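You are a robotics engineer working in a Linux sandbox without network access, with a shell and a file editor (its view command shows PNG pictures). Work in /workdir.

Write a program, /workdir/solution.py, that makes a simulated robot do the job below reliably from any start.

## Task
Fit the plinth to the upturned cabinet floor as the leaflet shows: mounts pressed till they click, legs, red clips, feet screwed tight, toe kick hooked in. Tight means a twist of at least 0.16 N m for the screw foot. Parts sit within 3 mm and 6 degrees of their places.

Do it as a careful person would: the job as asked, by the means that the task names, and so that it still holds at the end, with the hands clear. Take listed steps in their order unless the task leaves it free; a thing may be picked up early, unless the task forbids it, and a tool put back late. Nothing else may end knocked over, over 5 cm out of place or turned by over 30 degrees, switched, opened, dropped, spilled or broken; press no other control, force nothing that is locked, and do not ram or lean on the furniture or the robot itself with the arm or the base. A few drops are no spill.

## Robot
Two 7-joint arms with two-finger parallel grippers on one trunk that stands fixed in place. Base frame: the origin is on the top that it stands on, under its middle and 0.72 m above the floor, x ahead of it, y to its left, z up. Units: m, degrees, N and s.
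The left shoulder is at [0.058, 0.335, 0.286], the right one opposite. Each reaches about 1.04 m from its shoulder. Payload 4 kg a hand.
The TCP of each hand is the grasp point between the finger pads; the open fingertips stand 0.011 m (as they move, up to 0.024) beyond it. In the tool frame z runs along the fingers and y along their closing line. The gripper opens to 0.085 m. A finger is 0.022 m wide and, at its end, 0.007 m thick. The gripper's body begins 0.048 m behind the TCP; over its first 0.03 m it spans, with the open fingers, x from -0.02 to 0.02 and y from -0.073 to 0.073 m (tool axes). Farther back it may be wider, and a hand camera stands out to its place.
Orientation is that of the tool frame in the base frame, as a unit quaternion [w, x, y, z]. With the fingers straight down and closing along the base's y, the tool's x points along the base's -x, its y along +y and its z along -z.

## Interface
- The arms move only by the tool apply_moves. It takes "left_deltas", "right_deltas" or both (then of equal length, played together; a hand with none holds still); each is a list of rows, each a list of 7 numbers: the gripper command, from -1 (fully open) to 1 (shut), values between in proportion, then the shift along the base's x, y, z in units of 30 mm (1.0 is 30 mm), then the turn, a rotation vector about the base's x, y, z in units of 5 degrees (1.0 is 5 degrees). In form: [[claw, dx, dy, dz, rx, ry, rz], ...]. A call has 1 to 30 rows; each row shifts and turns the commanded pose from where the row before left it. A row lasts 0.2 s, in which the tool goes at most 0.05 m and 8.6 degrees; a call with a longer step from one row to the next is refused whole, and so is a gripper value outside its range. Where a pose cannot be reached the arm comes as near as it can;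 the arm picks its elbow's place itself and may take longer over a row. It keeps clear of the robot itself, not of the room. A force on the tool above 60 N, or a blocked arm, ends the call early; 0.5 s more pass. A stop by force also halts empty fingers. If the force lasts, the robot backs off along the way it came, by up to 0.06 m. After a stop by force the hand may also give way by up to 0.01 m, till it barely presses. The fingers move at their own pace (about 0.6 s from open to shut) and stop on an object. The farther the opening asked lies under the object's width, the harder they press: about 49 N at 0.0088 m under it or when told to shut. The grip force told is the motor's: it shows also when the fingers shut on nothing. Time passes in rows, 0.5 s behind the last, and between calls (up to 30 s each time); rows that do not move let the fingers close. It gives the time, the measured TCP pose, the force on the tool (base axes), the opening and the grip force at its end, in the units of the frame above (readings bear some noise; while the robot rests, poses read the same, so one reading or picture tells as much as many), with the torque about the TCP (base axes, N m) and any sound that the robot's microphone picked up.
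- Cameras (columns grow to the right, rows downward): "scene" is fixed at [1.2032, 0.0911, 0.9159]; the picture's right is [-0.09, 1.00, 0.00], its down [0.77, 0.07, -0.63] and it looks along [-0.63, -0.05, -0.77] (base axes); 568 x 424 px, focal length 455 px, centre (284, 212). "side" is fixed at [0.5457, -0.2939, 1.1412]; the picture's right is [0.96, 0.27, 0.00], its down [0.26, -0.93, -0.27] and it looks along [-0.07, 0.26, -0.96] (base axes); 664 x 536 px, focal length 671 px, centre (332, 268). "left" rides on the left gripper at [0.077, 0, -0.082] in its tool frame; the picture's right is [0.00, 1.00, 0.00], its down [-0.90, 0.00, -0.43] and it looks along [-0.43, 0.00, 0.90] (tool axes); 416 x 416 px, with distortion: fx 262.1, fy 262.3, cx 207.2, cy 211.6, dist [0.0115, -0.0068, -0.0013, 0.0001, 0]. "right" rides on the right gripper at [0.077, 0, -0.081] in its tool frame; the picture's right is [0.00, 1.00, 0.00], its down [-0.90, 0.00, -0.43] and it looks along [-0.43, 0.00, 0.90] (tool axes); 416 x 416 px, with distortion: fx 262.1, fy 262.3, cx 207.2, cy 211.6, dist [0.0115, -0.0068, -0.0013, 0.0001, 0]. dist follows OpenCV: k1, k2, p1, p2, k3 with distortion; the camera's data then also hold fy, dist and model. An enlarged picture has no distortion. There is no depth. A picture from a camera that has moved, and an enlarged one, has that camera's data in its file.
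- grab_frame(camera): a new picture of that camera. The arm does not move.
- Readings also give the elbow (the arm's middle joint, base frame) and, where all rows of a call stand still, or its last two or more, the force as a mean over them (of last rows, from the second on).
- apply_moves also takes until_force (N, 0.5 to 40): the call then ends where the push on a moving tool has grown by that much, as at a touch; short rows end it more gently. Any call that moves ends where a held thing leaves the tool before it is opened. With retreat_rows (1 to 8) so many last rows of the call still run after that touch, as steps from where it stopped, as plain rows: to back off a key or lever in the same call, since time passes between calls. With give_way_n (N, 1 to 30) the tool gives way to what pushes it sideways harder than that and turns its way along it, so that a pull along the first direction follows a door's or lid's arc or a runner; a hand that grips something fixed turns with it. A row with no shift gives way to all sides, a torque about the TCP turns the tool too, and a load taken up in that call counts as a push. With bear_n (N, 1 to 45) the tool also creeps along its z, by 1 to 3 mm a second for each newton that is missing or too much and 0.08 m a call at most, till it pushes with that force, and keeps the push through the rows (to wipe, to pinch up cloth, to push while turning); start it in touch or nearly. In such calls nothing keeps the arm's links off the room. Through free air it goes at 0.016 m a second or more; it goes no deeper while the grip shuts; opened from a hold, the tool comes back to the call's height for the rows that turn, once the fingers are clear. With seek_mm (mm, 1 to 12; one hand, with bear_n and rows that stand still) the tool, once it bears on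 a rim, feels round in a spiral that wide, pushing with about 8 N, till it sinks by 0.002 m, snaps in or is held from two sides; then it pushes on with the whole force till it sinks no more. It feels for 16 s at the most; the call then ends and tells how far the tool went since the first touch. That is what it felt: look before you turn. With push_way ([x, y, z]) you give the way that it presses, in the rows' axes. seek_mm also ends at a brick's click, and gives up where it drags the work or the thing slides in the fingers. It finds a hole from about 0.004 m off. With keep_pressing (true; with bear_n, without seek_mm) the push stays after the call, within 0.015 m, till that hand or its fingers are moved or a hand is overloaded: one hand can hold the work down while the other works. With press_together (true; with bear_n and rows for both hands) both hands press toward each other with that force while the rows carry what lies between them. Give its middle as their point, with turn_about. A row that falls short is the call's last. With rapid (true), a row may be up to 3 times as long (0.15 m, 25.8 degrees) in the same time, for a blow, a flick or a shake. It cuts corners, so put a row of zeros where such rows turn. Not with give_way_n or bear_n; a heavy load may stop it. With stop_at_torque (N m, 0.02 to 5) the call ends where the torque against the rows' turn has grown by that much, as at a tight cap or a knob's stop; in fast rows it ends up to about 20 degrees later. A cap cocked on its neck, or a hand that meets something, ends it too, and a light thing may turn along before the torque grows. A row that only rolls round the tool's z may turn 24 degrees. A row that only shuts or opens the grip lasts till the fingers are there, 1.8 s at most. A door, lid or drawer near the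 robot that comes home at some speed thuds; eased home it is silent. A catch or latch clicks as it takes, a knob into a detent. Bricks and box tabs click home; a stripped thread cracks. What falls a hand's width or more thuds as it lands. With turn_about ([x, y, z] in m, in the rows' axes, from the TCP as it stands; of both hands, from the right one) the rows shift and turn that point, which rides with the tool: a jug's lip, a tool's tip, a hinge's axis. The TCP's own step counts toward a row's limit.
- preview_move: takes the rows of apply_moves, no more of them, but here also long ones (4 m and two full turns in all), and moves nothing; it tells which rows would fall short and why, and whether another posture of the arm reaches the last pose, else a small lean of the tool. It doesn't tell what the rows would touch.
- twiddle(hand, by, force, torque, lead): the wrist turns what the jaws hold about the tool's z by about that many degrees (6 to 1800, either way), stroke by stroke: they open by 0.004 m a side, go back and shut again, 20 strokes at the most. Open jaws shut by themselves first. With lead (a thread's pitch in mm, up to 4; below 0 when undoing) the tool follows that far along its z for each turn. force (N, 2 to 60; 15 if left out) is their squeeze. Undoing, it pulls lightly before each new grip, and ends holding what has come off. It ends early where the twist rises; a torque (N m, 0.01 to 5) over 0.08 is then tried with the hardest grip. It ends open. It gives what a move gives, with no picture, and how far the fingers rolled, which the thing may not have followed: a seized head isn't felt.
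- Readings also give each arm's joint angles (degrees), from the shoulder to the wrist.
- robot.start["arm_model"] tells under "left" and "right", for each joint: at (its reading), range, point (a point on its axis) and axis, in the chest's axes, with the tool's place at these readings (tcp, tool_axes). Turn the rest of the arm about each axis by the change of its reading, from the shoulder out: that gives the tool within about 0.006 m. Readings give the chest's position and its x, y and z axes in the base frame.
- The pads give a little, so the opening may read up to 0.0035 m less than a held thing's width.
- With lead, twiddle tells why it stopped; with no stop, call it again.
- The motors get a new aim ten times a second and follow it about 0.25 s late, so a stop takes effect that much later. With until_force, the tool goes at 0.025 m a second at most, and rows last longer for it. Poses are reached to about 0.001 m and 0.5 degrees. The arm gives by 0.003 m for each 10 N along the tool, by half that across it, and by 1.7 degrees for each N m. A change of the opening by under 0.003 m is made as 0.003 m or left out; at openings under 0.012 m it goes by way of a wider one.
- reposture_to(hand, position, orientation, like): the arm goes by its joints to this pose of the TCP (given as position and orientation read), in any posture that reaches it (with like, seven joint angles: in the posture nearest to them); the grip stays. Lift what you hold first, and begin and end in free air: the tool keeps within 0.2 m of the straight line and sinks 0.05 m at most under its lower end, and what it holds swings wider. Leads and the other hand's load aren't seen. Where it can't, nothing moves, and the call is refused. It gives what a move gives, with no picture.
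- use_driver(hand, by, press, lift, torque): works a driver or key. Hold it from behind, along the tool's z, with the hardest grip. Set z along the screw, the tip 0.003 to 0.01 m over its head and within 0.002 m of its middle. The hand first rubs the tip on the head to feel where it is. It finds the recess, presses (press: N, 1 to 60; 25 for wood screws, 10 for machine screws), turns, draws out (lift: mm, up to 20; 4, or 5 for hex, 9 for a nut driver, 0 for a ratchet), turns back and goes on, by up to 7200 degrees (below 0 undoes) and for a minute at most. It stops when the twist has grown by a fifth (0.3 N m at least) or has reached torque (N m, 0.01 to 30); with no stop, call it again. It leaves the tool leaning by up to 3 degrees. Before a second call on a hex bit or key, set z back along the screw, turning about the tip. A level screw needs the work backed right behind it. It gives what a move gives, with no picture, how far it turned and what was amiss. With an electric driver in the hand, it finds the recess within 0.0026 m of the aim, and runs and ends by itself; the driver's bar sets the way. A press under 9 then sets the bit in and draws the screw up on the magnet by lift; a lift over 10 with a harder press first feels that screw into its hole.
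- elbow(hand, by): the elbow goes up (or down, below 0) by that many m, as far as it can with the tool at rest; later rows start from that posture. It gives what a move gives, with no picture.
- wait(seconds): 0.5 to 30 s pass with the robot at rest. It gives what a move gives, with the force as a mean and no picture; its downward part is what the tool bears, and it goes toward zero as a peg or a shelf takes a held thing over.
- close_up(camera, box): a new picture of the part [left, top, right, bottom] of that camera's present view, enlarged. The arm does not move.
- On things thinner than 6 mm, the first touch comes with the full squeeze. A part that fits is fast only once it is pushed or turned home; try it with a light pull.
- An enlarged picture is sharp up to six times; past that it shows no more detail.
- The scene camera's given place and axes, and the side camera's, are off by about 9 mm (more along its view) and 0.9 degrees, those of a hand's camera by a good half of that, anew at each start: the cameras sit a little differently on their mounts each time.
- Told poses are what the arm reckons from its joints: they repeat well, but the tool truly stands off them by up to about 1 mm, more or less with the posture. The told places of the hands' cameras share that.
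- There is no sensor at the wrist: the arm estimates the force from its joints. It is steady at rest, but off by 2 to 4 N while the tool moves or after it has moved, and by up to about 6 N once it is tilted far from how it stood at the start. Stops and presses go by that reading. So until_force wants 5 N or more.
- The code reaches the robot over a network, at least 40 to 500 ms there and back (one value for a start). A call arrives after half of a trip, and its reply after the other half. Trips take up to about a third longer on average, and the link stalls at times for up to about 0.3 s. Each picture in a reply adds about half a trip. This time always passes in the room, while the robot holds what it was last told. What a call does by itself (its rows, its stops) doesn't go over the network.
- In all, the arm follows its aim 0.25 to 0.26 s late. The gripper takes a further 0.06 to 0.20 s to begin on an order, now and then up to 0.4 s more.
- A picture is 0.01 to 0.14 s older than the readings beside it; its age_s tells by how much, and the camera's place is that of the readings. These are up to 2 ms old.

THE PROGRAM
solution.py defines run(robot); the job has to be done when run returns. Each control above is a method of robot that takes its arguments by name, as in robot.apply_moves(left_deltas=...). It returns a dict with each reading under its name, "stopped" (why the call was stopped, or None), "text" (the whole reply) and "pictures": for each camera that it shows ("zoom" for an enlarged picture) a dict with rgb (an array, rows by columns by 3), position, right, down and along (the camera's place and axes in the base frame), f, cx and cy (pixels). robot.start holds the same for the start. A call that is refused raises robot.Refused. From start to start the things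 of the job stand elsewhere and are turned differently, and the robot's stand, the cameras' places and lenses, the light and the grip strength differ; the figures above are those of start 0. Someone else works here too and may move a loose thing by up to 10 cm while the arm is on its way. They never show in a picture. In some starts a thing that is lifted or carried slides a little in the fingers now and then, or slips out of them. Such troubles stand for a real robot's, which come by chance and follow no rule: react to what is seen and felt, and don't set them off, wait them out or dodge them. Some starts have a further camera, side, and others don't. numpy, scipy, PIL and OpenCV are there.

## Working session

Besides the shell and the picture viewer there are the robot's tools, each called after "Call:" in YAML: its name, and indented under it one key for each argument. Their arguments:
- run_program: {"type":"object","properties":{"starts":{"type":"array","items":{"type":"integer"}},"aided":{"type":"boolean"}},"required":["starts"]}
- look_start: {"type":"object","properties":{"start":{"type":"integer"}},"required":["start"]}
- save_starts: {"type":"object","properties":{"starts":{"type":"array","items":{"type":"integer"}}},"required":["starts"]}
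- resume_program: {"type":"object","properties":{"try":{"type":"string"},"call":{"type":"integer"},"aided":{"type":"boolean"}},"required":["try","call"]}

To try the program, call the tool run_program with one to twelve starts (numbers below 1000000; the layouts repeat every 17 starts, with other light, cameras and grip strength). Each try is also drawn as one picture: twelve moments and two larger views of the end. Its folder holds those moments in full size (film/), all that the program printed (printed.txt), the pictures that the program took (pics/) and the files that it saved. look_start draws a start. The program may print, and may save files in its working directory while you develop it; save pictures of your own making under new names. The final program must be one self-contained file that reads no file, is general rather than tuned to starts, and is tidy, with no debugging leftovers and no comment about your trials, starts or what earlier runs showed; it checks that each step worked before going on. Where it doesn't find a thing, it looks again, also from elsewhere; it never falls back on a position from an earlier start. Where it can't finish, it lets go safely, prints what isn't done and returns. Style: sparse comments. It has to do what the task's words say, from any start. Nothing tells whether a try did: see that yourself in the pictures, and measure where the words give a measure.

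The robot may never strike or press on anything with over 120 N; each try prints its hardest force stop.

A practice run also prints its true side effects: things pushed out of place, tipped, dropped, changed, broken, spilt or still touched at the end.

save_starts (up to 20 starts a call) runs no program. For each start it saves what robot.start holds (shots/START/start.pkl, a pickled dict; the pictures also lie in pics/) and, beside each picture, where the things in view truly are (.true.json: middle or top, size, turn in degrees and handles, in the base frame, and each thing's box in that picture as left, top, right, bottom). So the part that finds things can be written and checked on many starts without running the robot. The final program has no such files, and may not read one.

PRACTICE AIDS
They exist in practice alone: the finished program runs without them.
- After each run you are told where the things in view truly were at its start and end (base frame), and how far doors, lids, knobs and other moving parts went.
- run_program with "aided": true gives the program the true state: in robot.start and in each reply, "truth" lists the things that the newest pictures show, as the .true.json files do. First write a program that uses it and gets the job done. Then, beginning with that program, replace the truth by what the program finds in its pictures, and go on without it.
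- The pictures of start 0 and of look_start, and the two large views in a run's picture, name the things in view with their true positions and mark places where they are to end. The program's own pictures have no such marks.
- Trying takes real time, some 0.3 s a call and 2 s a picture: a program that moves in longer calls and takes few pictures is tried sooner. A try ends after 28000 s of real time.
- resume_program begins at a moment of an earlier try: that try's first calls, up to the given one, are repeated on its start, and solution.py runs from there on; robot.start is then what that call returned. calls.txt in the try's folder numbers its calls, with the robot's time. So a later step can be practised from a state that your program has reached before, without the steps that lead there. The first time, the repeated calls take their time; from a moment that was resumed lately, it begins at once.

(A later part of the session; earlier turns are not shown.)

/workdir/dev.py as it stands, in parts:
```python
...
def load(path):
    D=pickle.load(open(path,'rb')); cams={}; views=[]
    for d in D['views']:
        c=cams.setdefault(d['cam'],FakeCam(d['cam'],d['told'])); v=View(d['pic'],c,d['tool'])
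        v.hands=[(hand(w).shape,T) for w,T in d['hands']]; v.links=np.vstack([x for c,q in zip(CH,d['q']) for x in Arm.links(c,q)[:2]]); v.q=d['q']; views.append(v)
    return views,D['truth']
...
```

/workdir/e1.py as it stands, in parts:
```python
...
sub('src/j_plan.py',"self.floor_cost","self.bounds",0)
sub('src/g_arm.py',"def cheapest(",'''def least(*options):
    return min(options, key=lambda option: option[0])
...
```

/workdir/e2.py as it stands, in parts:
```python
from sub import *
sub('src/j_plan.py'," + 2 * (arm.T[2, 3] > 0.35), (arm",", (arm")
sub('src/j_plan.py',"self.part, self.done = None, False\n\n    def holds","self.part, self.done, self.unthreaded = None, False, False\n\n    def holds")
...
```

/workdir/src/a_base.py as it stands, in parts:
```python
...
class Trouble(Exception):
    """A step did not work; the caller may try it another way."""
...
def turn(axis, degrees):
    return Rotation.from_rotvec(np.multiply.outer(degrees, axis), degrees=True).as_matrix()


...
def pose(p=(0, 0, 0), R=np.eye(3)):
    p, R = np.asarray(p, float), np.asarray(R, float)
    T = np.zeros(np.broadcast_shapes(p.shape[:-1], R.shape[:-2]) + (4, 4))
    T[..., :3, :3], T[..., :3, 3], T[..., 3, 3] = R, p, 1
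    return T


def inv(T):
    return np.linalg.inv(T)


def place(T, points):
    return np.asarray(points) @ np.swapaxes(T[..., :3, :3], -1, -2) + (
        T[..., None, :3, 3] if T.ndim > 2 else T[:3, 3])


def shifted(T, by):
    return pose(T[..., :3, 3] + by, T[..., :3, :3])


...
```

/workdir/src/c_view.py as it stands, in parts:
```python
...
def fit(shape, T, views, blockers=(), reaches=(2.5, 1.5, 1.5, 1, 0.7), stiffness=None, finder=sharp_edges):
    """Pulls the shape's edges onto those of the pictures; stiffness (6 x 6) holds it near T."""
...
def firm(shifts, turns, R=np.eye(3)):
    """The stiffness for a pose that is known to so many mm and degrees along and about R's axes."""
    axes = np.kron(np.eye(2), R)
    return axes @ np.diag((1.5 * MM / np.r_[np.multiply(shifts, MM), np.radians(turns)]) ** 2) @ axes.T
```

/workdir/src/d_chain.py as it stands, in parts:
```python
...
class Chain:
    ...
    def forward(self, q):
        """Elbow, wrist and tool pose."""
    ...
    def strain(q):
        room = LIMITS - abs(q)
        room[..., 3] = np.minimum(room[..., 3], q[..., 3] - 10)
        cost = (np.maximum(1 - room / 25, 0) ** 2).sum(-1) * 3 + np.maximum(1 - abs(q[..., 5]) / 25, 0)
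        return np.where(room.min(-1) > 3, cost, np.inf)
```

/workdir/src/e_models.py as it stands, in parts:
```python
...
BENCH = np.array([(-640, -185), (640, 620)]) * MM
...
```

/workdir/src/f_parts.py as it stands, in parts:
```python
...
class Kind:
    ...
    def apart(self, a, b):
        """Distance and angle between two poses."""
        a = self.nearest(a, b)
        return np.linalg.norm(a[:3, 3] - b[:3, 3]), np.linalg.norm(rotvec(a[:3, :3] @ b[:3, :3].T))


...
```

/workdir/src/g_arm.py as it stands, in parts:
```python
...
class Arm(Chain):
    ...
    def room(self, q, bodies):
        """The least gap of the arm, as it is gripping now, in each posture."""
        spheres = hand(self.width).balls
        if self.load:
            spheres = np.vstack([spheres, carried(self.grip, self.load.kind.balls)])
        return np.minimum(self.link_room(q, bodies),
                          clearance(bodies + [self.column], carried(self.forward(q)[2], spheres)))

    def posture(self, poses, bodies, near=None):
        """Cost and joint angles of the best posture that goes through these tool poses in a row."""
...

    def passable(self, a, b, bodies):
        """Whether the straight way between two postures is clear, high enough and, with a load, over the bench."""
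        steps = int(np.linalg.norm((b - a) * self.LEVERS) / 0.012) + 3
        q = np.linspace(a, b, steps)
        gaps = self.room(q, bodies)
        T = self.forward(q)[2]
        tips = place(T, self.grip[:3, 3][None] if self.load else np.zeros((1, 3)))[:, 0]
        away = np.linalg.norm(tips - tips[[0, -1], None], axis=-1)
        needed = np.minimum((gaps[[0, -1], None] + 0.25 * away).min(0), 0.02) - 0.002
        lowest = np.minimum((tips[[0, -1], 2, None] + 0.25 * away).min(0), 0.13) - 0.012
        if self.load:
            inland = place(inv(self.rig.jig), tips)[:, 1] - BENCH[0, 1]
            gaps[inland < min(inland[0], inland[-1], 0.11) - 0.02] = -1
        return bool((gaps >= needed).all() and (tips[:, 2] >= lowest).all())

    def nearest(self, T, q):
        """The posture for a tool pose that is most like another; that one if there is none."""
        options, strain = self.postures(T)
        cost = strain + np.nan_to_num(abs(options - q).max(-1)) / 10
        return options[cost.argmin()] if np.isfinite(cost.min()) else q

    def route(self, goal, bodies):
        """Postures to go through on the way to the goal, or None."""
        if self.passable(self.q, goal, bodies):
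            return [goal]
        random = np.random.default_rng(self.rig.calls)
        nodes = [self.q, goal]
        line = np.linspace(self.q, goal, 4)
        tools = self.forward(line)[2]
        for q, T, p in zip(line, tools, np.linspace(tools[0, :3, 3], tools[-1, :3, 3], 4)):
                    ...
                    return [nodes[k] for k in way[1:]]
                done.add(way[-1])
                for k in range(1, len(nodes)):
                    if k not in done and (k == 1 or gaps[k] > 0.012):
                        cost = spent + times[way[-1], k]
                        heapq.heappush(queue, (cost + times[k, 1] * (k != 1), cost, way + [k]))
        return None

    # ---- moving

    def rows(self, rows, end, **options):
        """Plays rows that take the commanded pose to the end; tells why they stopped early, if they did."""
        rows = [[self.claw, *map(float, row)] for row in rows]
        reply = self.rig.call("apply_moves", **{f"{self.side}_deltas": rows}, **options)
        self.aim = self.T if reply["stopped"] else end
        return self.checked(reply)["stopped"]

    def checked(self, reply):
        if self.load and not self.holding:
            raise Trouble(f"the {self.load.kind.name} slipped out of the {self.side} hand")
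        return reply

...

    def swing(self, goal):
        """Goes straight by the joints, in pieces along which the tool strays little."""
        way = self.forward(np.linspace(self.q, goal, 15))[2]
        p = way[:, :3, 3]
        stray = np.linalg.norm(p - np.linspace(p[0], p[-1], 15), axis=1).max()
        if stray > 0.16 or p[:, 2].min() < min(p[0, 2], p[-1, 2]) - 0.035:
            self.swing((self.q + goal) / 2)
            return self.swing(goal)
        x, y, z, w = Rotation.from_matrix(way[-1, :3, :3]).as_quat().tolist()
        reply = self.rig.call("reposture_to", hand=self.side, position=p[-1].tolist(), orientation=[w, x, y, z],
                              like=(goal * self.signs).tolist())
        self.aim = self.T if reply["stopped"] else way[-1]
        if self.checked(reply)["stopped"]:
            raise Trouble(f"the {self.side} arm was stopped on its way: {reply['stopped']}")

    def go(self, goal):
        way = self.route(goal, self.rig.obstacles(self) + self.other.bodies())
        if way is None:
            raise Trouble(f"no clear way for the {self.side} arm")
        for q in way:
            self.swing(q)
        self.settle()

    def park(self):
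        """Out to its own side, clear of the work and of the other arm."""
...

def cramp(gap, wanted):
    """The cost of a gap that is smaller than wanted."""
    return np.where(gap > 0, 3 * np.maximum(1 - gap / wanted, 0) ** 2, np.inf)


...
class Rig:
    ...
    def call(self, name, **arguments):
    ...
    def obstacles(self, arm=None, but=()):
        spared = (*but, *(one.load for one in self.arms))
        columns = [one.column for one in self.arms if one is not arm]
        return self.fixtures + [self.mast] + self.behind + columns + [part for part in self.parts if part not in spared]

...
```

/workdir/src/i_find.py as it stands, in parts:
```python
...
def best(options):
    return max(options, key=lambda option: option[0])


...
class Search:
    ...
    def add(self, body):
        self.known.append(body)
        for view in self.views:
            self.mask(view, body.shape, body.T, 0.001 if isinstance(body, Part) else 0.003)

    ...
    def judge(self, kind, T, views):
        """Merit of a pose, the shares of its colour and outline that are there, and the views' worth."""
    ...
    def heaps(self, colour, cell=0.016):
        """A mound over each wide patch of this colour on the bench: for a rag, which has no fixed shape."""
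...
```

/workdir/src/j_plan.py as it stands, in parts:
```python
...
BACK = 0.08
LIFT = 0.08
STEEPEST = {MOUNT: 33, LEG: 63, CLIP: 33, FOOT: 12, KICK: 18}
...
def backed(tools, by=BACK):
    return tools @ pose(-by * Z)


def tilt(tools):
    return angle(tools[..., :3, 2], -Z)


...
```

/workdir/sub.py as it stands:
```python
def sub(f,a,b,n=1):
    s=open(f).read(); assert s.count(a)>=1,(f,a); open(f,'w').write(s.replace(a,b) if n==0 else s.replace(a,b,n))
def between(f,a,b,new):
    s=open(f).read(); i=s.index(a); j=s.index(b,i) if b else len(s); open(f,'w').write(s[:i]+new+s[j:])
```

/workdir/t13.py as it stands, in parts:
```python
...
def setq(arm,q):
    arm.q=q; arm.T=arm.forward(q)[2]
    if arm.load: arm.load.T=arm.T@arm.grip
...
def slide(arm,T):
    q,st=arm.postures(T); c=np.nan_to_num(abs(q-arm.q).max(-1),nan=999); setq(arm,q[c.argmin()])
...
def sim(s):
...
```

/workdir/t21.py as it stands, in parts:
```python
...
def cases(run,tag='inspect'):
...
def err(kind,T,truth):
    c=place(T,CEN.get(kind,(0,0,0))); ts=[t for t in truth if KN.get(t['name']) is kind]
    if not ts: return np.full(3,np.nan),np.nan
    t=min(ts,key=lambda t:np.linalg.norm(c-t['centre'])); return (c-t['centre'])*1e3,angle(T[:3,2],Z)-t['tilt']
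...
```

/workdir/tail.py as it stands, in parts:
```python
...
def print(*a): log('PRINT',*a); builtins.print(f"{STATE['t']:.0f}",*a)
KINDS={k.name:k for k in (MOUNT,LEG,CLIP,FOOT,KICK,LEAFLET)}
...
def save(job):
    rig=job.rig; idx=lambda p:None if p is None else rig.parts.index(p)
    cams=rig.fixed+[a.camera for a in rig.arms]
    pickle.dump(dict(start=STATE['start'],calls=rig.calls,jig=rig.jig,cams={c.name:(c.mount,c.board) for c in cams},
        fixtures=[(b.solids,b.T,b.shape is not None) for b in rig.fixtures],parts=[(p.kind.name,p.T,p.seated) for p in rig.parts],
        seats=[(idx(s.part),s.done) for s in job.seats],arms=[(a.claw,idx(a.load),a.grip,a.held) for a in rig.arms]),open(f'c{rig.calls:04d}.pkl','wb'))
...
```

```bash
cd /workdir; grep -v "NONE\|== real\|confirm" runs/017_start43/log.txt | cut -c1-170 | sed -n '/1163s/,$p' | head -90; echo; grep -v "NONE\|== real" runs/017_start46/log.txt | cut -c1-200 | head -30
```

```text
[1163s #680] seize left foot at [312.6  -0.4  26.7] tilt 1 grasp tilt 0 width 43
[1174s #685]   inspect foot ok col 0.89 out 0.42 w 0.8 moved [-1.6  2.   3. ] [20.3 13.6 -0.3] err [-0.9 -1.2  3. ] tilt 17.0/0 yaw 0.0
[1181s #689] set_down left
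[1181s #690]   inspect foot ok col 0.89 out 0.42 w 0.6 moved [  0.6   1.7 -10.4] [ 4.2 -3.  -0.4] err [ 4.1  9.5 -5.5] tilt 45.2/17 yaw 0.0
[1188s #692]   contact -6.9 NO STOP [0.3 0.3]
[1192s #696] rescan [ 0.5  9.9 39.1]
[1224s #738] update cpu 3 missing 0 gone [] new []
[1242s #743] seize left foot at [-11.9   3.5  45.7] tilt 3 grasp tilt 0 width 43
[1254s #748]   inspect foot ok col 0.92 out 0.43 w 0.8 moved [-2.6  1.1 -0.5] [ 5.9 10.8 -0.5] err [-2.4  0.1 -0.1] tilt 10.2/0 yaw 0.0
[1259s #751] insert left foot at [-115.   65.  132.] tilt 8
[1259s #752]   inspect foot ok col 0.95 out 0.44 w 0.3 moved [ 9.7 -2.7 -5.7] [-2.3 -8.1 -0. ] err [-0.4  0.4  1.8] tilt 8.4/8 yaw 0.0
[1259s #752]   aim [-0.7 -2.2  0. ] [0.  0.  0.8]
[1266s #756]   contact 6.7  [ 0.8 -0.5]
[1289s #767]   inspect foot ok col 0.92 out 0.53 w 0.5 moved [-0.9  0.1 -2.1] [ 4.1 16.7  0. ] err [-0.3 -0.2  1. ] tilt 17.8/17 yaw 0.0
[1289s #767]   aim [ 0.3 -1.6  0. ] [0.  0.  0.8]
[1296s #771]   contact 0.0  [-0.4  0.2]
[1307s #777] tighten [-115.   65.  132.]
[1513s #800] seize left foot at [215.2 -78.2  26.6] tilt 1 grasp tilt 0 width 43
[1524s #805]   inspect foot ok col 0.95 out 0.40 w 0.9 moved [ 2.5  3.9 -0.1] [-0.9 -0.1 -0.2] err [ 3.5  6.5 -9.4] tilt 18.6/0 yaw 0.0
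[1532s #809] set_down left
[1532s #810]   inspect foot ok col 0.96 out 0.50 w 0.9 moved [-0.2  0.4  0.3] [-0.4 -0.1  0. ] err [  1.8   3.8 -10.9] tilt 0.2/19 yaw 0.0
[1537s #812]   contact -7.5 NO STOP [0.5 0.5]
[1541s #816] rescan [ 0.7  9.8 38.5]
[1569s #858] update cpu 2 missing 0 gone [] new []
[1587s #863] seize left foot at [-13.4  10.9  46. ] tilt 1 grasp tilt 0 width 43
[1604s #871] insert left foot at [115. -45. 132.] tilt 0
[1604s #872]   inspect foot ok col 0.92 out 0.44 w 0.9 moved [-5.5 -0.7 -1.3] [ 0.8  1.9 -0.3] err [-8.2 -0.7 -9.2] tilt 21.8/1 yaw 0.0
[1604s #872]   aim [ 0.  -3.9  0. ] [0.  0.  0.9]
[1604s #872] PRINT Trying again: the foot has turned in the fingers.
[1611s #875] set_down left
[1611s #876]   inspect foot ok col 0.97 out 0.45 w 0.9 moved [-0.6 -0.5 -0.1] [ 0.7  2.7 -0. ] err [ -4.6  -0.6 -11.5] tilt 3.1/21 yaw 0.0
[1616s #878]   contact -7.8 NO STOP [ 0.1 -0.4]
[1619s #882] rescan [ -0.2 -50.5  38.3]
[1648s #923] update cpu 2 missing 0 gone [] new []
[1675s #930] seize right foot at [  9.1 -60.8  45.3] tilt 1 grasp tilt 0 width 43
[1686s #935]   inspect foot ok col 0.98 out 0.53 w 0.8 moved [-1.3  0.2 -1.3] [-0.1  1.2 -0. ] err [-2.6 -0.3 -1.5] tilt 0.5/0 yaw 0.0
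[1693s #938] insert right foot at [115.  65. 132.] tilt 1
[1693s #939]   inspect foot ok col 0.98 out 0.65 w 0.8 moved [-0.2 -0.3 -0.2] [-0.5  0.   0. ] err [-0.7 -2.  -1.6] tilt 0.6/0 yaw 0.0
[1693s #939]   aim [ 0.7 -1.7  0. ] [ 0.   0.  -0.5]
[1701s #943]   contact 0.6  [-0.2  0.2]
[1711s #949] tighten [115.  65. 132.]
[1932s #971] seize left foot at [-374.2  206.2   20.4] tilt 16 grasp tilt 105 width 43
[1945s #977] hand_over left
[1960s #985] seize right foot at [  1.1  20.  190.2] tilt 61 grasp tilt 0 width 43
[1985s #998] insert right foot at [-115.  -45.  132.] tilt 0
[1985s #999]   inspect foot ok col 0.98 out 0.54 w 0.8 moved [-0.6 -0.7 -1.5] [-0.7  0.4 -0. ] err [-1.3 -1.6 -0.9] tilt 0.8/0 yaw 0.0
[1985s #999]   aim [-1.4 -0.6  0. ] [0.  0.  0.5]
[1992s #1003]   contact 1.0  [0.3 0.3]
[2003s #1009] tighten [-115.  -45.  132.]
[2213s #1029] seize left foot at [-236.3  253.8   13.3] tilt 15 grasp tilt 165 width 26
[2226s #1035] hand_over left
[2244s #1043] seize right foot at [  2.5  19.3 250. ] tilt 89 grasp tilt 0 width 43
[2271s #1056] insert right foot at [115. -45. 132.] tilt 0
[2271s #1057]   inspect foot ok col 0.75 out 0.56 w 0.8 moved [-0.7 -1.8 -2.6] [-1.5  0.5  0. ] err [-0.4 -2.3 -1.8] tilt 1.6/1 yaw 0.0
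[2271s #1057]   aim [-0.  -2.4  0. ] [0.  0.  1.3]
[2279s #1061]   contact 1.0  [0.4 0.5]
[2290s #1067] tighten [115. -45. 132.]
[2484s #1087] seize left toe kick at [  0.8 157.5  62.6] tilt 0 grasp tilt 0 width 8
[2495s #1092]   inspect toe kick ok col 0.73 out 0.45 w 0.3 moved [0.5 0.9 1.8] [-1.8  0.3 -0.4] err [0.2 2.1 1.4] tilt 1.9/0 yaw -0.4
[2503s #1096] insert left toe kick at [  0.  -94.3  81. ] tilt 2
[2524s #1105]   inspect toe kick ok col 0.27 out 0.76 w 1.1 moved [-1.1 -1.   0.3] [ 0.8 -1.1  0.1] err [-1.1  0.6  1.5] tilt 1.4/2 yaw 0.1
[2524s #1105]   aim [ 0.3 -1.6  0. ] [0. 0. 0.]
[2535s #1109]   contact 1.8  [-0.3  0.5]
[2541s #1114] audit 
[2566s #1135] END real 3738 cpu 269 done 15

[139s #116] update cpu 54 missing 0 gone [] new [('toe kick', [0, 155, 62], 0), ('mount', [-393, 142, 31], 0), ('mount', [-285, 204, 23], 31), ('mount', [-472, -62, 16], 31), ('mount', [-350, -80, 34]
[185s #123]   confirm mount ok col 1.00 out 0.98 w 1.0 moved [ 0.2 -0.   0.1] [0.1 0.2 0. ] err [ 0.5 -0.4 -0.3] tilt 0.1/0 yaw -0.0
[185s #123] seize right mount at [-350.3  -80.5   33.7] tilt 0 grasp tilt 0 width 36
[197s #128]   inspect mount ok col 1.00 out 0.95 w 0.7 moved [-0.5 -0.   0.6] [0.  0.4 0.1] err [ 0.1 -0.3 -0.5] tilt 0.1/0 yaw -0.2
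[204s #132] insert right mount at [-115.  -45.   38.] tilt 0
[204s #133]   inspect mount ok col 1.00 out 0.95 w 0.7 moved [-0.  0. -0.] [-0.  -0.1  0. ] err [ 0.7 -0.  -0.3] tilt 0.0/0 yaw -0.2
[204s #133]   aim [ 0.4 -0.5  0. ] [0. 0. 0.]
[214s #137]   contact 1.0  [0.  0.5]
[227s #145]   press True 39 N
[231s #149]   confirm mount ok col 1.00 out 0.96 w 1.0 moved [ 0.3 -0.2  0.1] [-0.   0.   0.1] err [ 0.5 -0.2  0.1] tilt 0.0/0 yaw 0.0
[241s #154]   confirm mount ok col 1.00 out 0.95 w 1.0 moved [ 0.4 -0.   0.3] [ 0.1  0.  -0. ] err [ 0.2 -0.1 -0.4] tilt 0.1/0 yaw 0.5
[241s #154] seize right mount at [-393.3  141.8   31.6] tilt 0 grasp tilt 0 width 36
[252s #159]   inspect mount ok col 1.00 out 0.91 w 0.7 moved [0.2 0.2 0.8] [-0.4  0.2 -0.1] err [ 0.6  0.2 -0. ] tilt 0.4/0 yaw 0.4
[262s #163] insert right mount at [-115.   65.   38.] tilt 0
[262s #164]   inspect mount ok col 1.00 out 0.93 w 0.4 moved [-0. -0.  0.] [-0.1  0.1 -0.1] err [ 0.5 -0.2 -0. ] tilt 0.1/0 yaw 0.2
[262s #164]   aim [ 0.8 -0.4  0. ] [0. 0. 0.]
[271s #168]   contact 1.4  [-0.3  0.2]
[281s #174]   press True 36 N
[286s #178]   confirm mount ok col 1.00 out 0.96 w 1.0 moved [ 0.8 -0.1 -0.1] [-0.  -0.1  0.1] err [-0.  -0.1 -0.1] tilt 0.1/0 yaw 0.1
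[294s #183]   confirm mount ok col 0.98 out 0.95 w 1.0 moved [-0.1 -0.1  0. ] [-0.2 -0.3 -0.1] err [0.4 0.1 0.1] tilt 30.2/30 yaw 0.0
[294s #183] seize right mount at [-471.8  -61.5   16.1] tilt 15 grasp tilt 15 width 36
[306s #188]   inspect mount ok col 0.96 out 0.95 w 0.7 moved [-0.  -0.1  0.5] [ 0.4  0.1 -0. ] err [ 0.3 -0.7  0.6] tilt 30.5/30 yaw 0.1
[312s #191] NOTE reposture_to right stopped (right hand): the held thing left the tool; the commanded pose is now the measured one {'heard': 'thud'}
[312s #191] PRINT Trying again: the mount slipped out of the right hand.
[314s #192] NOTE wait None None {'heard': 'thud, thud'}
[314s #192] lose right
[318s #194] rescan [-185.5  -66.8  166. ]
[345s #233] update cpu 5 missing 1 gone ['mount'] new []
[374s #238]   confirm mount ok col 1.00 out 0.91 w 1.0 moved [-0.4  0.5  0.5] [ 0.3  0.7 -0.7] err [-0.5  0.9  0.4] tilt 31.5/31 yaw -0.2
[374s #238] seize left mount at [-284.3  204.5   23.4] tilt 20 grasp tilt 15 width 36
```

```bash
cd /workdir; grep -h "contact" runs/017_start{34,37,40}/log.txt | wc -l; for r in 34 37 40; do grep "insert\|set_down\|contact\|PRINT\|hand_over" runs/017_start$r/log.txt | awk '{ if ($3=="insert") printf "\n%s(%s) ",$5,$NF; else if ($3=="contact") printf "%s%s ",$4,($5=="NO"?"n":""); else if ($3=="PRINT") printf "\n!! %s",$0; else printf "\n%s ",$3}' | tr '\n' ';'; echo; echo; done; grep -n -B8 -A6 "left the tool\|slipped" runs/017_start46/mycalls.txt | grep -v close_up | cut -c1-220 | head -60
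```

```text
50
;mount(0) 0.8 ;mount(0) 0.5 ;mount(29) 1.1 ;mount(15) 1.1 ;leg(0) -0.2 ;leg(0) -0.0 ;leg(30) -0.0 ;hand_over ;leg(0) -0.0 ;clip(14) 0.4 ;!! [699s #377] PRINT Trying again: the left hand missed the clip.;!! [769s #426] PRINT Trying again: reposture_to was refused: it found no way there; nothing moved.;!! [771s #428] PRINT Trying again: reposture_to was refused: it found no way there; nothing moved.;!! [772s #430] PRINT Trying again: reposture_to was refused: it found no way there; nothing moved.;!! [774s #432] PRINT Trying again: reposture_to was refused: it found no way there; nothing moved.;!! [776s #434] PRINT Trying again: reposture_to was refused: it found no way there; nothing moved.;!! [778s #436] PRINT Trying again: reposture_to was refused: it found no way there; nothing moved.;!! [780s #438] PRINT Trying again: reposture_to was refused: it found no way there; nothing moved.;!! [782s #440] PRINT Trying again: reposture_to was refused: it found no way there; nothing moved.;set_down 0.2 ;clip(0) 0.5 ;foot(1) -1.7n ;foot(0) 1.1 ;set_down -0.2 ;foot(0) -0.6 ;set_down -0.6 ;foot(1) -0.6 ;toe(0) 0.6 

;mount(15) 1.2 ;mount(14) 1.0 ;mount(14) 0.8 ;set_down -0.2 ;mount(0) 0.9 ;leg(0) 0.2 ;leg(0) -0.0 ;leg(0) -0.1 ;hand_over ;leg(0) -0.2 ;clip(16) 0.3 ;clip(30) 0.4 ;foot(1) -1.2 ;foot(0) 1.0 ;set_down -0.4 ;foot(1) -1.1 ;!! [1421s #567] PRINT Trying again: reposture_to was refused: it found no way there; nothing moved.;hand_over ;!! [1476s #597] PRINT Trying again: reposture_to was refused: it found no way there; nothing moved.;!! [1478s #599] PRINT Trying again: reposture_to was refused: it found no way there; nothing moved.;!! [1479s #601] PRINT Trying again: reposture_to was refused: it found no way there; nothing moved.;!! [1480s #603] PRINT Trying again: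 reposture_to was refused: it found no way there; nothing moved.;!! [1482s #605] PRINT Trying again: reposture_to was refused: it found no way there; nothing moved.;foot(0) -0.6 ;toe(0) 0.6 

;mount(1) 1.8 ;mount(15) 1.6 ;mount(15) 1.9 ;mount(15) 2.0 ;leg(15) 0.8 ;leg(1) 0.8 ;leg(0) 0.6 ;leg(15) 0.4 ;clip(0) 1.0 ;clip(30) 1.6 ;foot(1) -0.1 ;foot(0) -0.3 ;hand_over ;foot(0) -0.4 ;hand_over ;!! [1340s #526] PRINT Trying again: reposture_to was refused: it found no way there; nothing moved.;hand_over ;!! [1383s #547] PRINT Trying again: reposture_to was refused: it found no way there; nothing moved.;!! [1384s #549] PRINT Trying again: reposture_to was refused: it found no way there; nothing moved.;!! [1386s #551] PRINT Trying again: reposture_to was refused: it found no way there; nothing moved.;!! [1387s #553] PRINT Trying again: reposture_to was refused: it found no way there; nothing moved.;foot(2) -0.9 ;toe(1) 0.7 

211-[300s #185]    apply_moves right {'until_force': 10} p [-480.8  -64.5   40. ] F [-0.9 -0.6  0.9] w 53.6 q [-17.  58.  -1.  65.  14.  67.  46.]  
212-[302s #186]    apply_moves right {} p [-481.2  -64.6   40.5] F [-1.4 -1.   0.9] w 36.1 q [-17.  58.  -1.  65.  14.  67.  46.]  
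213-[306s #187]    apply_moves right {'until_force': 30} p [-481.8  -63.9  120.6] F [-1.  -1.8 -2.1] w 36.1 q [-16.  52.  -2.  62.  14.  76.  48.]  
215-[306s #188]   inspect mount ok col 0.96 out 0.95 w 0.7 moved [-0.  -0.1  0.5] [ 0.4  0.1 -0. ] err [ 0.3 -0.7  0.6] tilt 30.5/30 yaw 0.1
216-[308s #189]    wait  {}  
217-[308s #189] == real 550 cpu 69 rss 836
218-[310s #190]    reposture_to right {} p [-281.9  -48.3  220.4] F [-0.3 -1.3 -0.5] w 36.1 q [ 7. 40. -0. 65.  4. 78. 53.]  
219:[312s #191]    reposture_to right {} p [-177.8  -67.1  190.6] F [-3.1  7.3 -1.4] w 0.0 q [18. 45.  1. 61. -0. 74. 53.] stopped (right hand): the held thing left the tool; the commanded pose is now the measured one {'
220:[312s #191] NOTE reposture_to right stopped (right hand): the held thing left the tool; the commanded pose is now the measured one {'heard': 'thud'}
221:[312s #191] PRINT Trying again: the mount slipped out of the right hand.
222-[314s #192]    wait  {}  {'heard': 'thud, thud'}
223-[314s #192] NOTE wait None None {'heard': 'thud, thud'}
224-[314s #192] == real 557 cpu 69 rss 836
225-[314s #192] lose right
226-[315s #193]    apply_moves right {} p [-187.   -69.5  191.6] F [ 0.1 -0.9 -0.6] w 47.1 q [18. 45.  0. 61. -1. 74. 53.]  
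227-[318s #194]    apply_moves right {} p [-196.   -71.4  252.8] F [-0.1 -0.3 -1.6] w 47.5 q [18. 43. -0. 53. -1. 84. 53.]  
```

```bash
cd /workdir; python3 - <<'EOF'
from sub import *
f='src/g_arm.py'
between(f,'    def passable(self','    def nearest(self, T, q)','''    def toll(self, a, b, bodies):
        """The cost of going straight between two postures: inf if not clear. A load is best kept low and inland."""
        steps = int(np.linalg.norm((b - a) * self.LEVERS) / 0.012) + 3
        q = np.linspace(a, b, steps)
        gaps = self.room(q, bodies)
        T = self.forward(q)[2]
        tips = (T @ self.grip if self.load else T)[:, :3, 3]
        leeway = 0.25 * np.linalg.norm(tips - tips[[0, -1], None], axis=-1)
        needed = np.minimum((gaps[[0, -1], None] + leeway).min(0), 0.02) - 0.002
        lowest = np.minimum((tips[[0, -1], 2, None] + leeway).min(0), 0.09 if self.load else 0.13) - 0.012
        if (gaps < needed).any() or (tips[:, 2] < lowest).any():
            return np.inf
        if not self.load:
            return 0.0
        inland = (place(inv(self.rig.jig), tips)[:, :2] - BENCH[0]).min(1)
        if inland.min() < min(inland[0], inland[-1], 0.11) - 0.02:
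            return np.inf
        return duration(a, b) * np.mean(30 * np.maximum(tips[:, 2] - 0.1, 0) + 30 * np.maximum(0.18 - inland, 0))

''')
between(f,'    def route(self','    # ---- moving','''    def waypoints(self, goal):
        """Postures along the tool's straight way to the goal, over it, and nearer to the shoulder."""
        nodes, line = [], np.linspace(self.q, goal, 4)
        tools = self.forward(line)[2]
        moves = [rise * Z for rise in (0.04, 0.1, 0.2)]
        if self.load:
            moves += [rise * Z + aside * self.rig.jig[:3, 1] for rise in (0, 0.02, 0.06) for aside in (0, 0.06)]
        for q, T, p in zip(line, tools, np.linspace(tools[0, :3, 3], tools[-1, :3, 3], 4)):
            nodes += [self.nearest(pose(p + move, T[:3, :3]), q) for move in moves]
        for q, T in zip(line[[0, -1]], tools[[0, -1]]):
            for p in np.linspace(T[:3, 3], self.shoulder * (1, 0.3, 1) + 0.4 * X, 4)[1:]:
                q = self.nearest(pose(p, T[:3, :3]), q)
                nodes.append(q)
        return nodes

    def route(self, goal, bodies):
        """Postures to go through on the way to the goal, or None."""
        toll = functools.cache(lambda i, k: self.toll(nodes[i], nodes[k], bodies))
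        nodes = [self.q, goal]
        if toll(0, 1) < 2:
            return [goal]
        nodes += self.waypoints(goal)
        random = np.random.default_rng(self.rig.calls)
        for extra in (0, 60, 150):
            fresh = self.q + random.uniform(0, 1, (extra, 1)) * (goal - self.q)
            fresh += random.normal((0, -15, 0, 0, 0, 0, 0), (20, 20, 20, 20, 20, 20, 45), (extra, 7))
            nodes += list(fresh[np.isfinite(self.strain(fresh))])
            q = np.array(nodes)
            times = duration(q[:, None], q) + 4 * np.maximum(self.forward(q)[2][:, 2, 3] - 0.2, 0)
            way = shortest(times, toll, {1, *np.flatnonzero(self.room(q, bodies) > 0.012)})
            if way:
                return q[way[1:]]
        return None

''')
between(f,'    def swing(self','    def go(self','''    def swing(self, goal):
        """Goes straight by the joints, in pieces that are short enough for the robot to accept."""
        way = self.forward(np.linspace(self.q, goal, 15))[2]
        p = way[:, :3, 3]
        stray = np.linalg.norm(p - np.linspace(p[0], p[-1], 15), axis=1).max()
        reply = None
        if stray < 0.16 and p[:, 2].min() > min(p[0, 2], p[-1, 2]) - 0.035:
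            x, y, z, w = Rotation.from_matrix(way[-1, :3, :3]).as_quat().tolist()
            with contextlib.suppress(Trouble):
                reply = self.rig.call("reposture_to", hand=self.side, position=p[-1].tolist(),
                                      orientation=[w, x, y, z], like=(goal * self.signs).tolist())
        if reply:
            self.aim = self.T if reply["stopped"] else way[-1]
            stopped = self.checked(reply)["stopped"]
        elif abs(goal - self.q).max() < 12:
            stopped = self.slide(way[-1], pace=0.02)
        else:
            middle = (self.q + goal) / 2
            self.swing(middle)
            stopped = "it keeps another posture" if abs(self.q - middle).max() > 0.5 * abs(goal - middle).max() + 5 else self.swing(goal)
        if stopped:
            raise Trouble(f"the {self.side} arm was stopped on its way: {stopped}")

''')
sub(f,'def cramp(gap','''def duration(a, b):
    return abs(a - b).max(-1) / 20 + 1.5


def shortest(times, toll, usable):
    """The cheapest way from node 0 to node 1, or None; each step's toll is worked out only when it matters."""
    queue, done = [(0.0, 0.0, True, [0])], set()
    while queue:
        bound, spent, paid, way = heapq.heappop(queue)
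        if way[-1] in done or np.isinf(bound):
            continue
        if not paid:
            heapq.heappush(queue, (bound + toll(*way[-2:]), spent + toll(*way[-2:]), True, way))
        elif way[-1] == 1:
            return way
        else:
            done.add(way[-1])
            for k in usable - done:
                cost = spent + times[way[-1], k]
                heapq.heappush(queue, (cost + times[k, 1] * (k != 1), cost, False, way + [k]))
    return None


def cramp(gap''')
sub('src/j_plan.py','LIFT = 0.08','LIFT = 0.05')
EOF
grep -n "LIFT\|passable" src/*.py t13.py; cat t13.py
```

```text
src/j_plan.py:4:LIFT = 0.05
src/j_plan.py:154:            cost += crowding(tool, widths[g], self.rig.obstacles(arm, [part]), spare, LIFT)
src/j_plan.py:160:                strain, q = arm.posture([backed(tool, by), tool, shifted(tool, LIFT * Z)], self.rig.obstacles(arm), arm.q)
src/l_job.py:65:        if arm.slide(shifted(arm.T, LIFT * Z), pace=0.005, until_force=30):
t13.py:47:                arm.load,arm.held,arm.width=part,width,width; arm.grip=inv(grasp); slide(arm,shifted(tool,LIFT*Z))
from dev import *
import os
KINDS={k.name:k for k in (MOUNT,LEG,CLIP,FOOT,KICK,LEAFLET)}
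if os.path.exists('data/grasps.pkl') and 'fresh' not in sys.argv:
    for n,g in pickle.load(open('data/grasps.pkl','rb')).items(): KINDS[n].__dict__['grasps']=g
else: pickle.dump({n:k.grasps for n,k in KINDS.items() if k is not LEAFLET},open('data/grasps.pkl','wb'))
class Fake:
    class Refused(Exception): pass
    def __init__(s,n): s.start=pickle.load(open(f'shots/{n}/start.pkl','rb'))
def setq(arm,q):
    arm.q=q; arm.T=arm.forward(q)[2]
    if arm.load: arm.load.T=arm.T@arm.grip
def world(s):
    rig=Rig(Fake(s)); d,J,m=pickle.load(open(f'data/{s}.pkl','rb')); rig.jig=J
    ps=[Part(KINDS[n],T) for n,T,j in pickle.load(open(f'data/parts{s}.pkl','rb'))]
    if s==2: ps=ps[:-1]
    rig.parts=ps[1:]; rig.fixtures=[Body(JIG,J,JIG_SHAPE),Body(NEXT_TABLE,J),ps[0],easel(ps[0].T),*[Body(x,J) for x in pickle.load(open(f'data/rag{s}.pkl','rb'))]]
    for arm in rig.arms:
        arm.swing=lambda q,arm=arm:(rig.moves.append(abs(q-arm.q).max()/20+1),setq(arm,q))
        arm.slide=lambda T,arm=arm:slide(arm,T)
    rig.moves=[]; rig.call=lambda *a,**k:None
    for arm in rig.arms: arm.settle=lambda:None; arm.aim=arm.T
    return rig
def slide(arm,T):
    q,st=arm.postures(T); c=np.nan_to_num(abs(q-arm.q).max(-1),nan=999); setq(arm,q[c.argmin()])
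def seats(rig,kind):
    return [s for s in layout(rig.jig) if s.kind is kind]
def old(rig,kind):
    at=lambda c,z,a=0:rig.jig@pose(c+z*MM*Z,turn(Z,a))
    return {MOUNT:[Seat(at(c,38),.012) for c in CORNERS],LEG:[Seat(at(c,78.5),.019) for c in CORNERS],CLIP:[Seat(at(c,64),.064) for c in CORNERS[:2]],
      FOOT:[Seat(at(c,132),.002) for c in CORNERS],KICK:[Seat(at(-94.25*MM*Y,81),.055)]}[kind]
def sim(s):
    rig=world(s); out=[]; t0=time.time()
    for arm in rig.arms: slide(arm,shifted(arm.T,Z*max(0,.38-arm.T[2,3])))
    for arm in rig.arms: arm.park()
    for kind in (MOUNT,LEG,CLIP,FOOT,KICK):
        todo=seats(rig,kind); n=0; out.append('|'+kind.name[0])
        while todo and n<10:
            n+=1
            loose=[p for p in rig.parts if p.kind is kind and not p.seated]
            cost,plan=Planner(rig,kind,todo,loose).pick(loose)
            if plan is None: out.append('NOPICK'); break
            part,arm,tool,grasp,width,spare,q=plan
            txt=f"{arm.side[0]}{cost:.0f}"+('' if spare==.009 else f's{spare*1e3:.0f}')
            try:
                arm.other.park(); arm.width=min(.085,width+2*spare); arm.go(q); slide(arm,tool)
                arm.load,arm.held,arm.width=part,width,width; arm.grip=inv(grasp); slide(arm,shifted(tool,LIFT*Z))
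                while True:
                    P=Planner(rig,kind,todo,[]); c,put=P.upright(arm,inv(arm.grip),arm.held); rest=put is not None and put[0] not in todo
                    c3,meet=P.meeting(arm) if c>11 else (np.inf,None)
                    if c3<c:
                        g2,w2,q1,q2=meet; arm.other.park(); arm.go(q1); o=arm.other; o.width=w2+.012; o.go(q2); slide(o,part.T@g2)
                        o.load,o.held,o.width,o.grip=part,w2,w2,inv(g2); arm.load=None; arm.width+=.01; slide(arm,backed(arm.T)); arm.park(); arm=o; txt+=f'H{c3:.0f}'; continue
                    if P.anyhow(arm)[1] is None: txt+='(noany)'
                    break
                if put is None: out.append(txt+'NOPUT'); break
                seat,goal,q=put; arm.go(q); slide(arm,goal@inv(arm.grip)); part.T=goal; arm.load=None; arm.width+=.01; slide(arm,backed(arm.T))
                txt+=f"{'R' if rest else ''}>{c:.0f}"
                if not rest: todo.remove(seat); part.seated=True
                if kind is FOOT and not rest: c,(a,tl,q)=screwing(rig,part); a.other.park(); a.go(q); txt+=f'T{a.side[0]}{c:.0f}'; part.T=shifted(goal,-.011*Z)
            except Trouble as e: txt+=str(e); out.append(txt); break
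            out.append(txt)
    print(s,' '.join(out),f'cpu {time.time()-t0:.0f} moves {len(rig.moves)} {sum(rig.moves):.0f}s',flush=True)
if __name__=='__main__':
    for s in sys.argv[1:]:
        if s!='fresh': sim(int(s))
```

```bash
cd /workdir; python3 - <<'EOF'
from sub import *
f='src/g_arm.py'
sub(f,'def swing(self, goal):','def swing(self, start, goal):')
sub(f,'way = self.forward(np.linspace(self.q, goal, 15))[2]','way = self.forward(np.linspace(start, goal, 15))[2]')
between(f,'        elif abs(goal - self.q).max() < 12:','        if stopped:\n            raise Trouble(f"the {self.side} arm was','''        elif abs(goal - start).max() < 12:
            stopped = self.slide(way[-1], pace=0.02)
        else:
            self.swing(start, (start + goal) / 2)
            return self.swing((start + goal) / 2, goal)
''')
sub(f,'            self.swing(q)\n','            self.swing(self.q, q)\n')
f='src/j_plan.py'
sub(f,'LIFT = 0.05\n','')
sub(f,'def tilt(tools):','''def lift(part):
    return max(0.05, 0.095 - part.T[2, 3])


def tilt(tools):''')
sub(f,'spare, LIFT)','spare, lift(part))')
sub(f,'''                strain, q = arm.posture([backed(tool, by), tool, shifted(tool, LIFT * Z)], self.rig.obstacles(arm), arm.q)
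''','''                poses = backed(tool, by), tool, shifted(tool, lift(part) * Z)
                strain, q = arm.posture(poses, self.rig.obstacles(arm), arm.q)
''')
sub('src/l_job.py','shifted(arm.T, LIFT * Z)','shifted(arm.T, lift(part) * Z)')
sub('t13.py','LIFT*Z','lift(part)*Z')
sub('t13.py',"arm.swing=lambda q,arm=arm:(rig.moves.append(abs(q-arm.q).max()/20+1),setq(arm,q))","arm.swing=lambda a,q,arm=arm:(rig.moves.append(abs(q-arm.q).max()/20+1),arm.load and HS.append((arm.load.kind.name,(arm.forward(np.linspace(a,q,20))[2]@arm.grip)[:,2,3].mean(),abs(q-arm.q).max()/20+1)),setq(arm,q))")
sub('t13.py',"def sim(s):\n","HS=[]\ndef sim(s):\n    HS.clear()\n")
sub('t13.py',"{sum(rig.moves):.0f}s',flush","{sum(rig.moves):.0f}s',' '.join(f'{k[0]}:{np.average([h for n,h,t in HS if n==k],weights=[t for n,h,t in HS if n==k])*1e3:.0f}/{max(h for n,h,t in HS if n==k)*1e3:.0f}/{sum(t for n,h,t in HS if n==k):.0f}s' for k in dict.fromkeys(n for n,h,t in HS)),flush")
EOF
export OMP_NUM_THREADS=1; (python3 t13.py 0 1 2 3 4 5 6 7 > v/o1.txt 2>&1 &  python3 t13.py 8 9 10 11 12 13 14 15 50 > v/o2.txt 2>&1; wait); cat v/o1.txt v/o2.txt
```

```text
Still running in the background as job /tmp/bash_jobs.1000/97516953385c (pid 7330).
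```

```bash
cd /workdir; cat v/o1.txt v/o2.txt; ps aux | grep t13 | head
```

```text
0 |m l2>0 l2>1 l4>2 r4>1 |l l1>0 l1>0 l2>1 l12H12>1 |c l3>1 l21s30>1 |f l2>0Tl0 l3>0Tl0 l4>0Tr0 l11R>8 r3>1Tr0 |t r1>0 cpu 65 moves 62 194s m:94/96/20s l:144/184/23s c:132/157/13s f:139/147/18s t:199/226/5s
1 |m l2>0 l1>0 l2>1 r2>0 |l l1>0 l1>0 l2>1 l12H12>1 |c l2>1 r13R>8 r2>0 |f l2>1Tl0 l2>0Tl0 l4>0Tl0 l14H14>1Tr0 |t r2>1 cpu 80 moves 62 216s m:97/104/16s l:143/183/24s c:124/156/15s f:151/189/23s t:210/222/11s
2 |m l2>0 r2>0 l3>1 l5>3 |l l1>0 l1>0 l2>1 l3>2 |c l2>1 l3>1 |f l2>0Tl0 l2>0Tl0 l2>0Tl0 l10R>8 r3>1Tr0 |t r1>0 cpu 62 moves 55 177s m:92/95/23s l:147/183/20s c:139/156/12s f:153/186/19s t:198/226/5s
3 |m l2>0 l3>1 l5>1 l10R>8 l1>0 |l l1>0 l1>0 l1>0 l12H12>1 |c l3>1 r6>3 |f l2>0Tl0 l2>0Tl0 l9R>7 l2>0Tl0 l15H14>1Tr0 |t r1>0 cpu 90 moves 68 205s m:102/150/27s l:172/224/21s c:134/155/11s f:145/192/28s t:198/226/5s
4 |m l2>0 l1>0 l3>1 l4>2 |l l1>0 l1>0 l1>0 l4>2 |c l3>1 l11s4>1 |f l2>0Tl0 l2>0Tl0 l3>0Tl0 l10R>8 l2>0Tl0 |t l1>0 cpu 57 moves 60 159s m:96/101/18s l:140/175/19s c:127/158/13s f:139/160/17s t:205/228/7s
5 |m l2>0 r2>0 r2>1 l3>1 |l l1>0 l1>0 l1>0 l1>0 |c l2>1 r4>1 |f l3>0Tl0 l2>0Tl0 l3>0Tl0 l14H14>1Tr0 |t r1>0 cpu 46 moves 61 186s m:111/145/15s l:143/170/17s c:141/156/20s f:168/260/20s t:198/226/5s
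6 |m l1>0 l1>0 l2>1 l2>1 |l l1>0 l1>0 l1>0 l1>0 |c l3>1 l8>3 |f l2>0Tl0 l2>0Tl0 l14H14>1Tr0 l16H14>1Tr0 |t r1>0 cpu 88 moves 61 192s m:94/96/16s l:132/161/17s c:138/165/17s f:174/202/36s t:198/226/5s
7 |m r1>0 r1>0 r2>1 r2>1 |l l1>0 l1>0 l1>0 l12H13>1 |c l2>1 l3>2 |f l2>0Tl0 l2>0Tl0 r2>0Tr0 l14H14>1Tr0 |t l1>0 cpu 90 moves 61 200s m:97/107/16s l:157/202/22s c:145/161/16s f:162/192/21s t:235/260/5s
8 |m r1>0 r1>0 r1>0 l3>0 |l l1>0 l1>0 r1>0 r1>1 |c l2>1 l5>3 |f l2>1Tl0 l2>0Tl0 r2>0Tr0 r2>0Tr0 |t r1>1 cpu 72 moves 53 161s m:100/115/16s l:162/183/17s c:128/145/17s f:136/150/16s t:210/229/6s
9 |m l1>0 l2>1 l2>1 r4>2 |l l1>0 l2>1 l12H11>1 l11H11>0 |c l2>0 l9>7 |f l3>0Tl0 l4>0Tl0 l14H13>0Tr0 r14H14>1Tl0 |t l1>1 cpu 113 moves 71 224s m:95/101/18s l:148/184/26s c:141/154/11s f:159/195/34s t:205/228/7s
10 |m l2>0 l1>0 l1>0 l1>0 |l l0>0 l1>0 l1>0 l1>1 |c l2>1 l2>1 |f l2>0Tl0 l2>0Tl0 l9R>7 l2>0Tr0 l16H14>1Tr0 |t r1>0 cpu 46 moves 55 180s m:114/149/13s l:141/174/16s c:123/135/13s f:157/213/32s t:198/226/5s
11 |m r1>0 r1>0 r1>1 r2>1 |l r1>0 l1>0 l1>0 l1>1 |c l2>0 l6>4 |f l2>0Tl0 l2>0Tl0 r2>0Tr0 r2>0Tr0 |t r1>1 cpu 60 moves 48 140s m:96/99/17s l:121/143/15s c:137/170/15s f:135/136/12s t:210/229/6s
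12 |m r1>0 r1>0 r2>1 l3>1 |l l1>0 l1>0 l1>0 l1>1 |c l2>1 l6>1 |f r2>0Tr0 r2>0Tr0 l2>0Tl0 l14H13>0Tr0 |t l1>0 cpu 69 moves 56 174s m:110/147/20s l:145/177/14s c:130/146/16s f:145/169/20s t:235/260/5s
13 |m r1>0 r2>1 l2>1 l2>1 |l l1>0 l1>0 l1>0 l12H12>0 |c r3>1 l3>1 |f l3>1Tl0 l2>0Tl0 l2>0Tl0 l3>1Tl1 |t r1>0 cpu 64 moves 56 164s m:116/147/14s l:137/177/21s c:143/172/15s f:134/181/19s t:198/226/5s
14 |m r1>0 l2>0 r3>1 l10R>8 l1>0 |l l1>0 l1>0 l2>1 l12H12>0 |c l3>1 l4>1 |f l2>0Tl0 l2>0Tl0 l2>0Tl0 l3>1Tl1 |t r1>0 cpu 52 moves 61 181s m:96/105/21s l:133/176/22s c:140/153/13s f:145/175/14s t:198/226/5s
15 |m l2>0 l2>1 l6>4 l13H12>0 |l r1>0 r1>0 l1>0 l1>1 |c l2>1 r3>1 |f l3>0Tl0 l3>0Tl0 l3>0Tl0 l9R>7 l2>0Tl0 |t l1>0 cpu 62 moves 59 171s m:120/185/23s l:142/180/19s c:147/177/11s f:125/140/17s t:205/228/7s
50 |m r2>0 l2>0 l4>2 r13H12>0 |l l0>0 l1>0 l1>0 l1>0 |c l2>1 l6>2 |f r3>0Tr0 l3>1Tl0 l2>0Tl0 l4>0Tl0 |t r1>0 cpu 49 moves 63 182s m:123/146/24s l:154/182/13s c:136/162/15s f:131/148/17s t:199/226/5s
agent     7410  0.0  0.0   4320  2640 ?        S    12:55   0:00 grep t13
```

```bash
cd /workdir; python3 - <<'EOF'
from sub import *
between('src/i_find.py','    def follow(self','    def heaps(','''    def refit(self, kind, T, stiffness):
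        """Fits a part that should be near T; gives what judge says of it, and the pose."""
        scale = (kind.grain / 0.003) ** 0.5
        rough = fit(kind.shape, T, self.views, self.blockers, np.multiply((7, 5, 4, 3), scale), stiffness,
                    functools.partial(self.borders, kind.colour))
        reaches = np.multiply((2.5, 1.5, 1, 1, 0.6, 0.5), scale)
        fits = [fit(kind.shape, start, self.views, self.blockers, reaches, stiffness) for start in (T, rough)]
        return [(*self.judge(kind, one, self.views), kind.nearest(one, T)) for one in fits]

    def follow(self, kind, T, stiffness):
        """The pose of a part that should be near T, or None if it is not there, and the views' worth."""
        _, colour, outline, worth, found = best(self.refit(kind, T, stiffness))
        return found if outline > max(0.4, 0.68 - colour / 2) else None, worth

''')
EOF
cat > t22.py <<'EOF'
from t21 import *
rng=np.random.default_rng(0); rows=[]
for run in sys.argv[1:]:
    for n,D,kind,s in cases(run):
        if len(D['views'])>1: continue
        v=D['views'][0]; sh,tool=v.hands[v.camera.name=='right']; st=firm((4,.6,3),(1,8,1),tool[:3,:3])
        g=max(s.refit(kind,D['T'],st),key=lambda r:r[2]); e,a=err(kind,g[4],D['truth'])
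        if g[2]<.66 or np.linalg.norm(e)>2.5 or abs(a)>2: continue
        G=g[4]; pads=tool@pose(.013*Z)
        for k in range(10):
            spin,x,z=rng.uniform(-1,1,3)*(25,.008,.008)
            T=pads@pose((x,0,z),turn(Y,spin))@inv(pads)@G
            for r in s.refit(kind,T,st):
                d,an=kind.apart(r[4],G); rows.append((list(KINDS).index(kind.name),r[1],r[2],r[3],d*1e3,an,g[2],r[0]/abs(g[0])))
rows=np.array(rows); np.save(f'data/t22_{sys.argv[1]}.npy',rows)
EOF
export OMP_NUM_THREADS=1; (python3 t22.py 017_start43 017_start37 & python3 t22.py 017_start34 017_start40; wait) 2>&1 | grep -v Warn; python3 - <<'EOF'
import numpy as np,glob
R=np.vstack([np.load(f) for f in glob.glob('/workdir/data/t22_*.npy')])
for k,n in enumerate('mount leg clip foot kick'.split()):
    r=R[R[:,0]==k]; good=(r[:,4]<1.2)&(r[:,5]<2.5); bad=(r[:,4]>2.5)|(r[:,5]>5); mid=~good&~bad
    print(n,len(r),'good',good.sum(),np.percentile(r[good,2],[0,5,25,50]).round(2),'mid',mid.sum(),np.percentile(r[mid,2],[50,90,100]).round(2),'bad',bad.sum(),np.percentile(r[bad,2],[50,90,99,100]).round(2),'bad>true',(r[bad,2]>r[bad,6]).sum(),'bad>.76',(r[bad,2]>.76).sum(), 'merit>true',(r[bad,7]>1).sum())
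EOF
```

```text
mount 680 good 225 [0.71 0.87 0.92 0.94] mid 34 [0.78 0.9  0.94] bad 421 [0.44 0.77 0.88 0.95] bad>true 3 bad>.76 47 merit>true 0
leg 880 good 150 [0.7  0.73 0.83 0.88] mid 66 [0.75 0.85 0.92] bad 664 [0.44 0.67 0.78 0.85] bad>true 1 bad>.76 10 merit>true 0
clip 400 good 186 [0.83 0.88 0.93 0.95] mid 6 [0.56 0.65 0.67] bad 208 [0.39 0.57 0.76 0.8 ] bad>true 0 bad>.76 5 merit>true 0
foot 1060 good 279 [0.55 0.74 0.84 0.88] mid 66 [0.76 0.85 0.94] bad 715 [0.39 0.69 0.84 0.95] bad>true 6 bad>.76 34 merit>true 124Traceback (most recent call last):
  File "<stdin>", line 5, in <module>
    return _quantile_unchecked(
        a, q, axis, out, overwrite_input, method, keepdims, weights)
    return _ureduce(a,
                    func=_quantile_ureduce_func,
    ...<5 lines>...
                    overwrite_input=overwrite_input,
                    method=method)
    r = func(a, **kwargs)
    result = _quantile(arr,
                       quantiles=q,
    ...<2 lines>...
                       out=out,
                       weights=wgt)
    slices_having_nans = np.isnan(arr[-1, ...])
                                  ~~~^^^^^^^^^
IndexError: index -1 is out of bounds for axis 0 with size 0
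```

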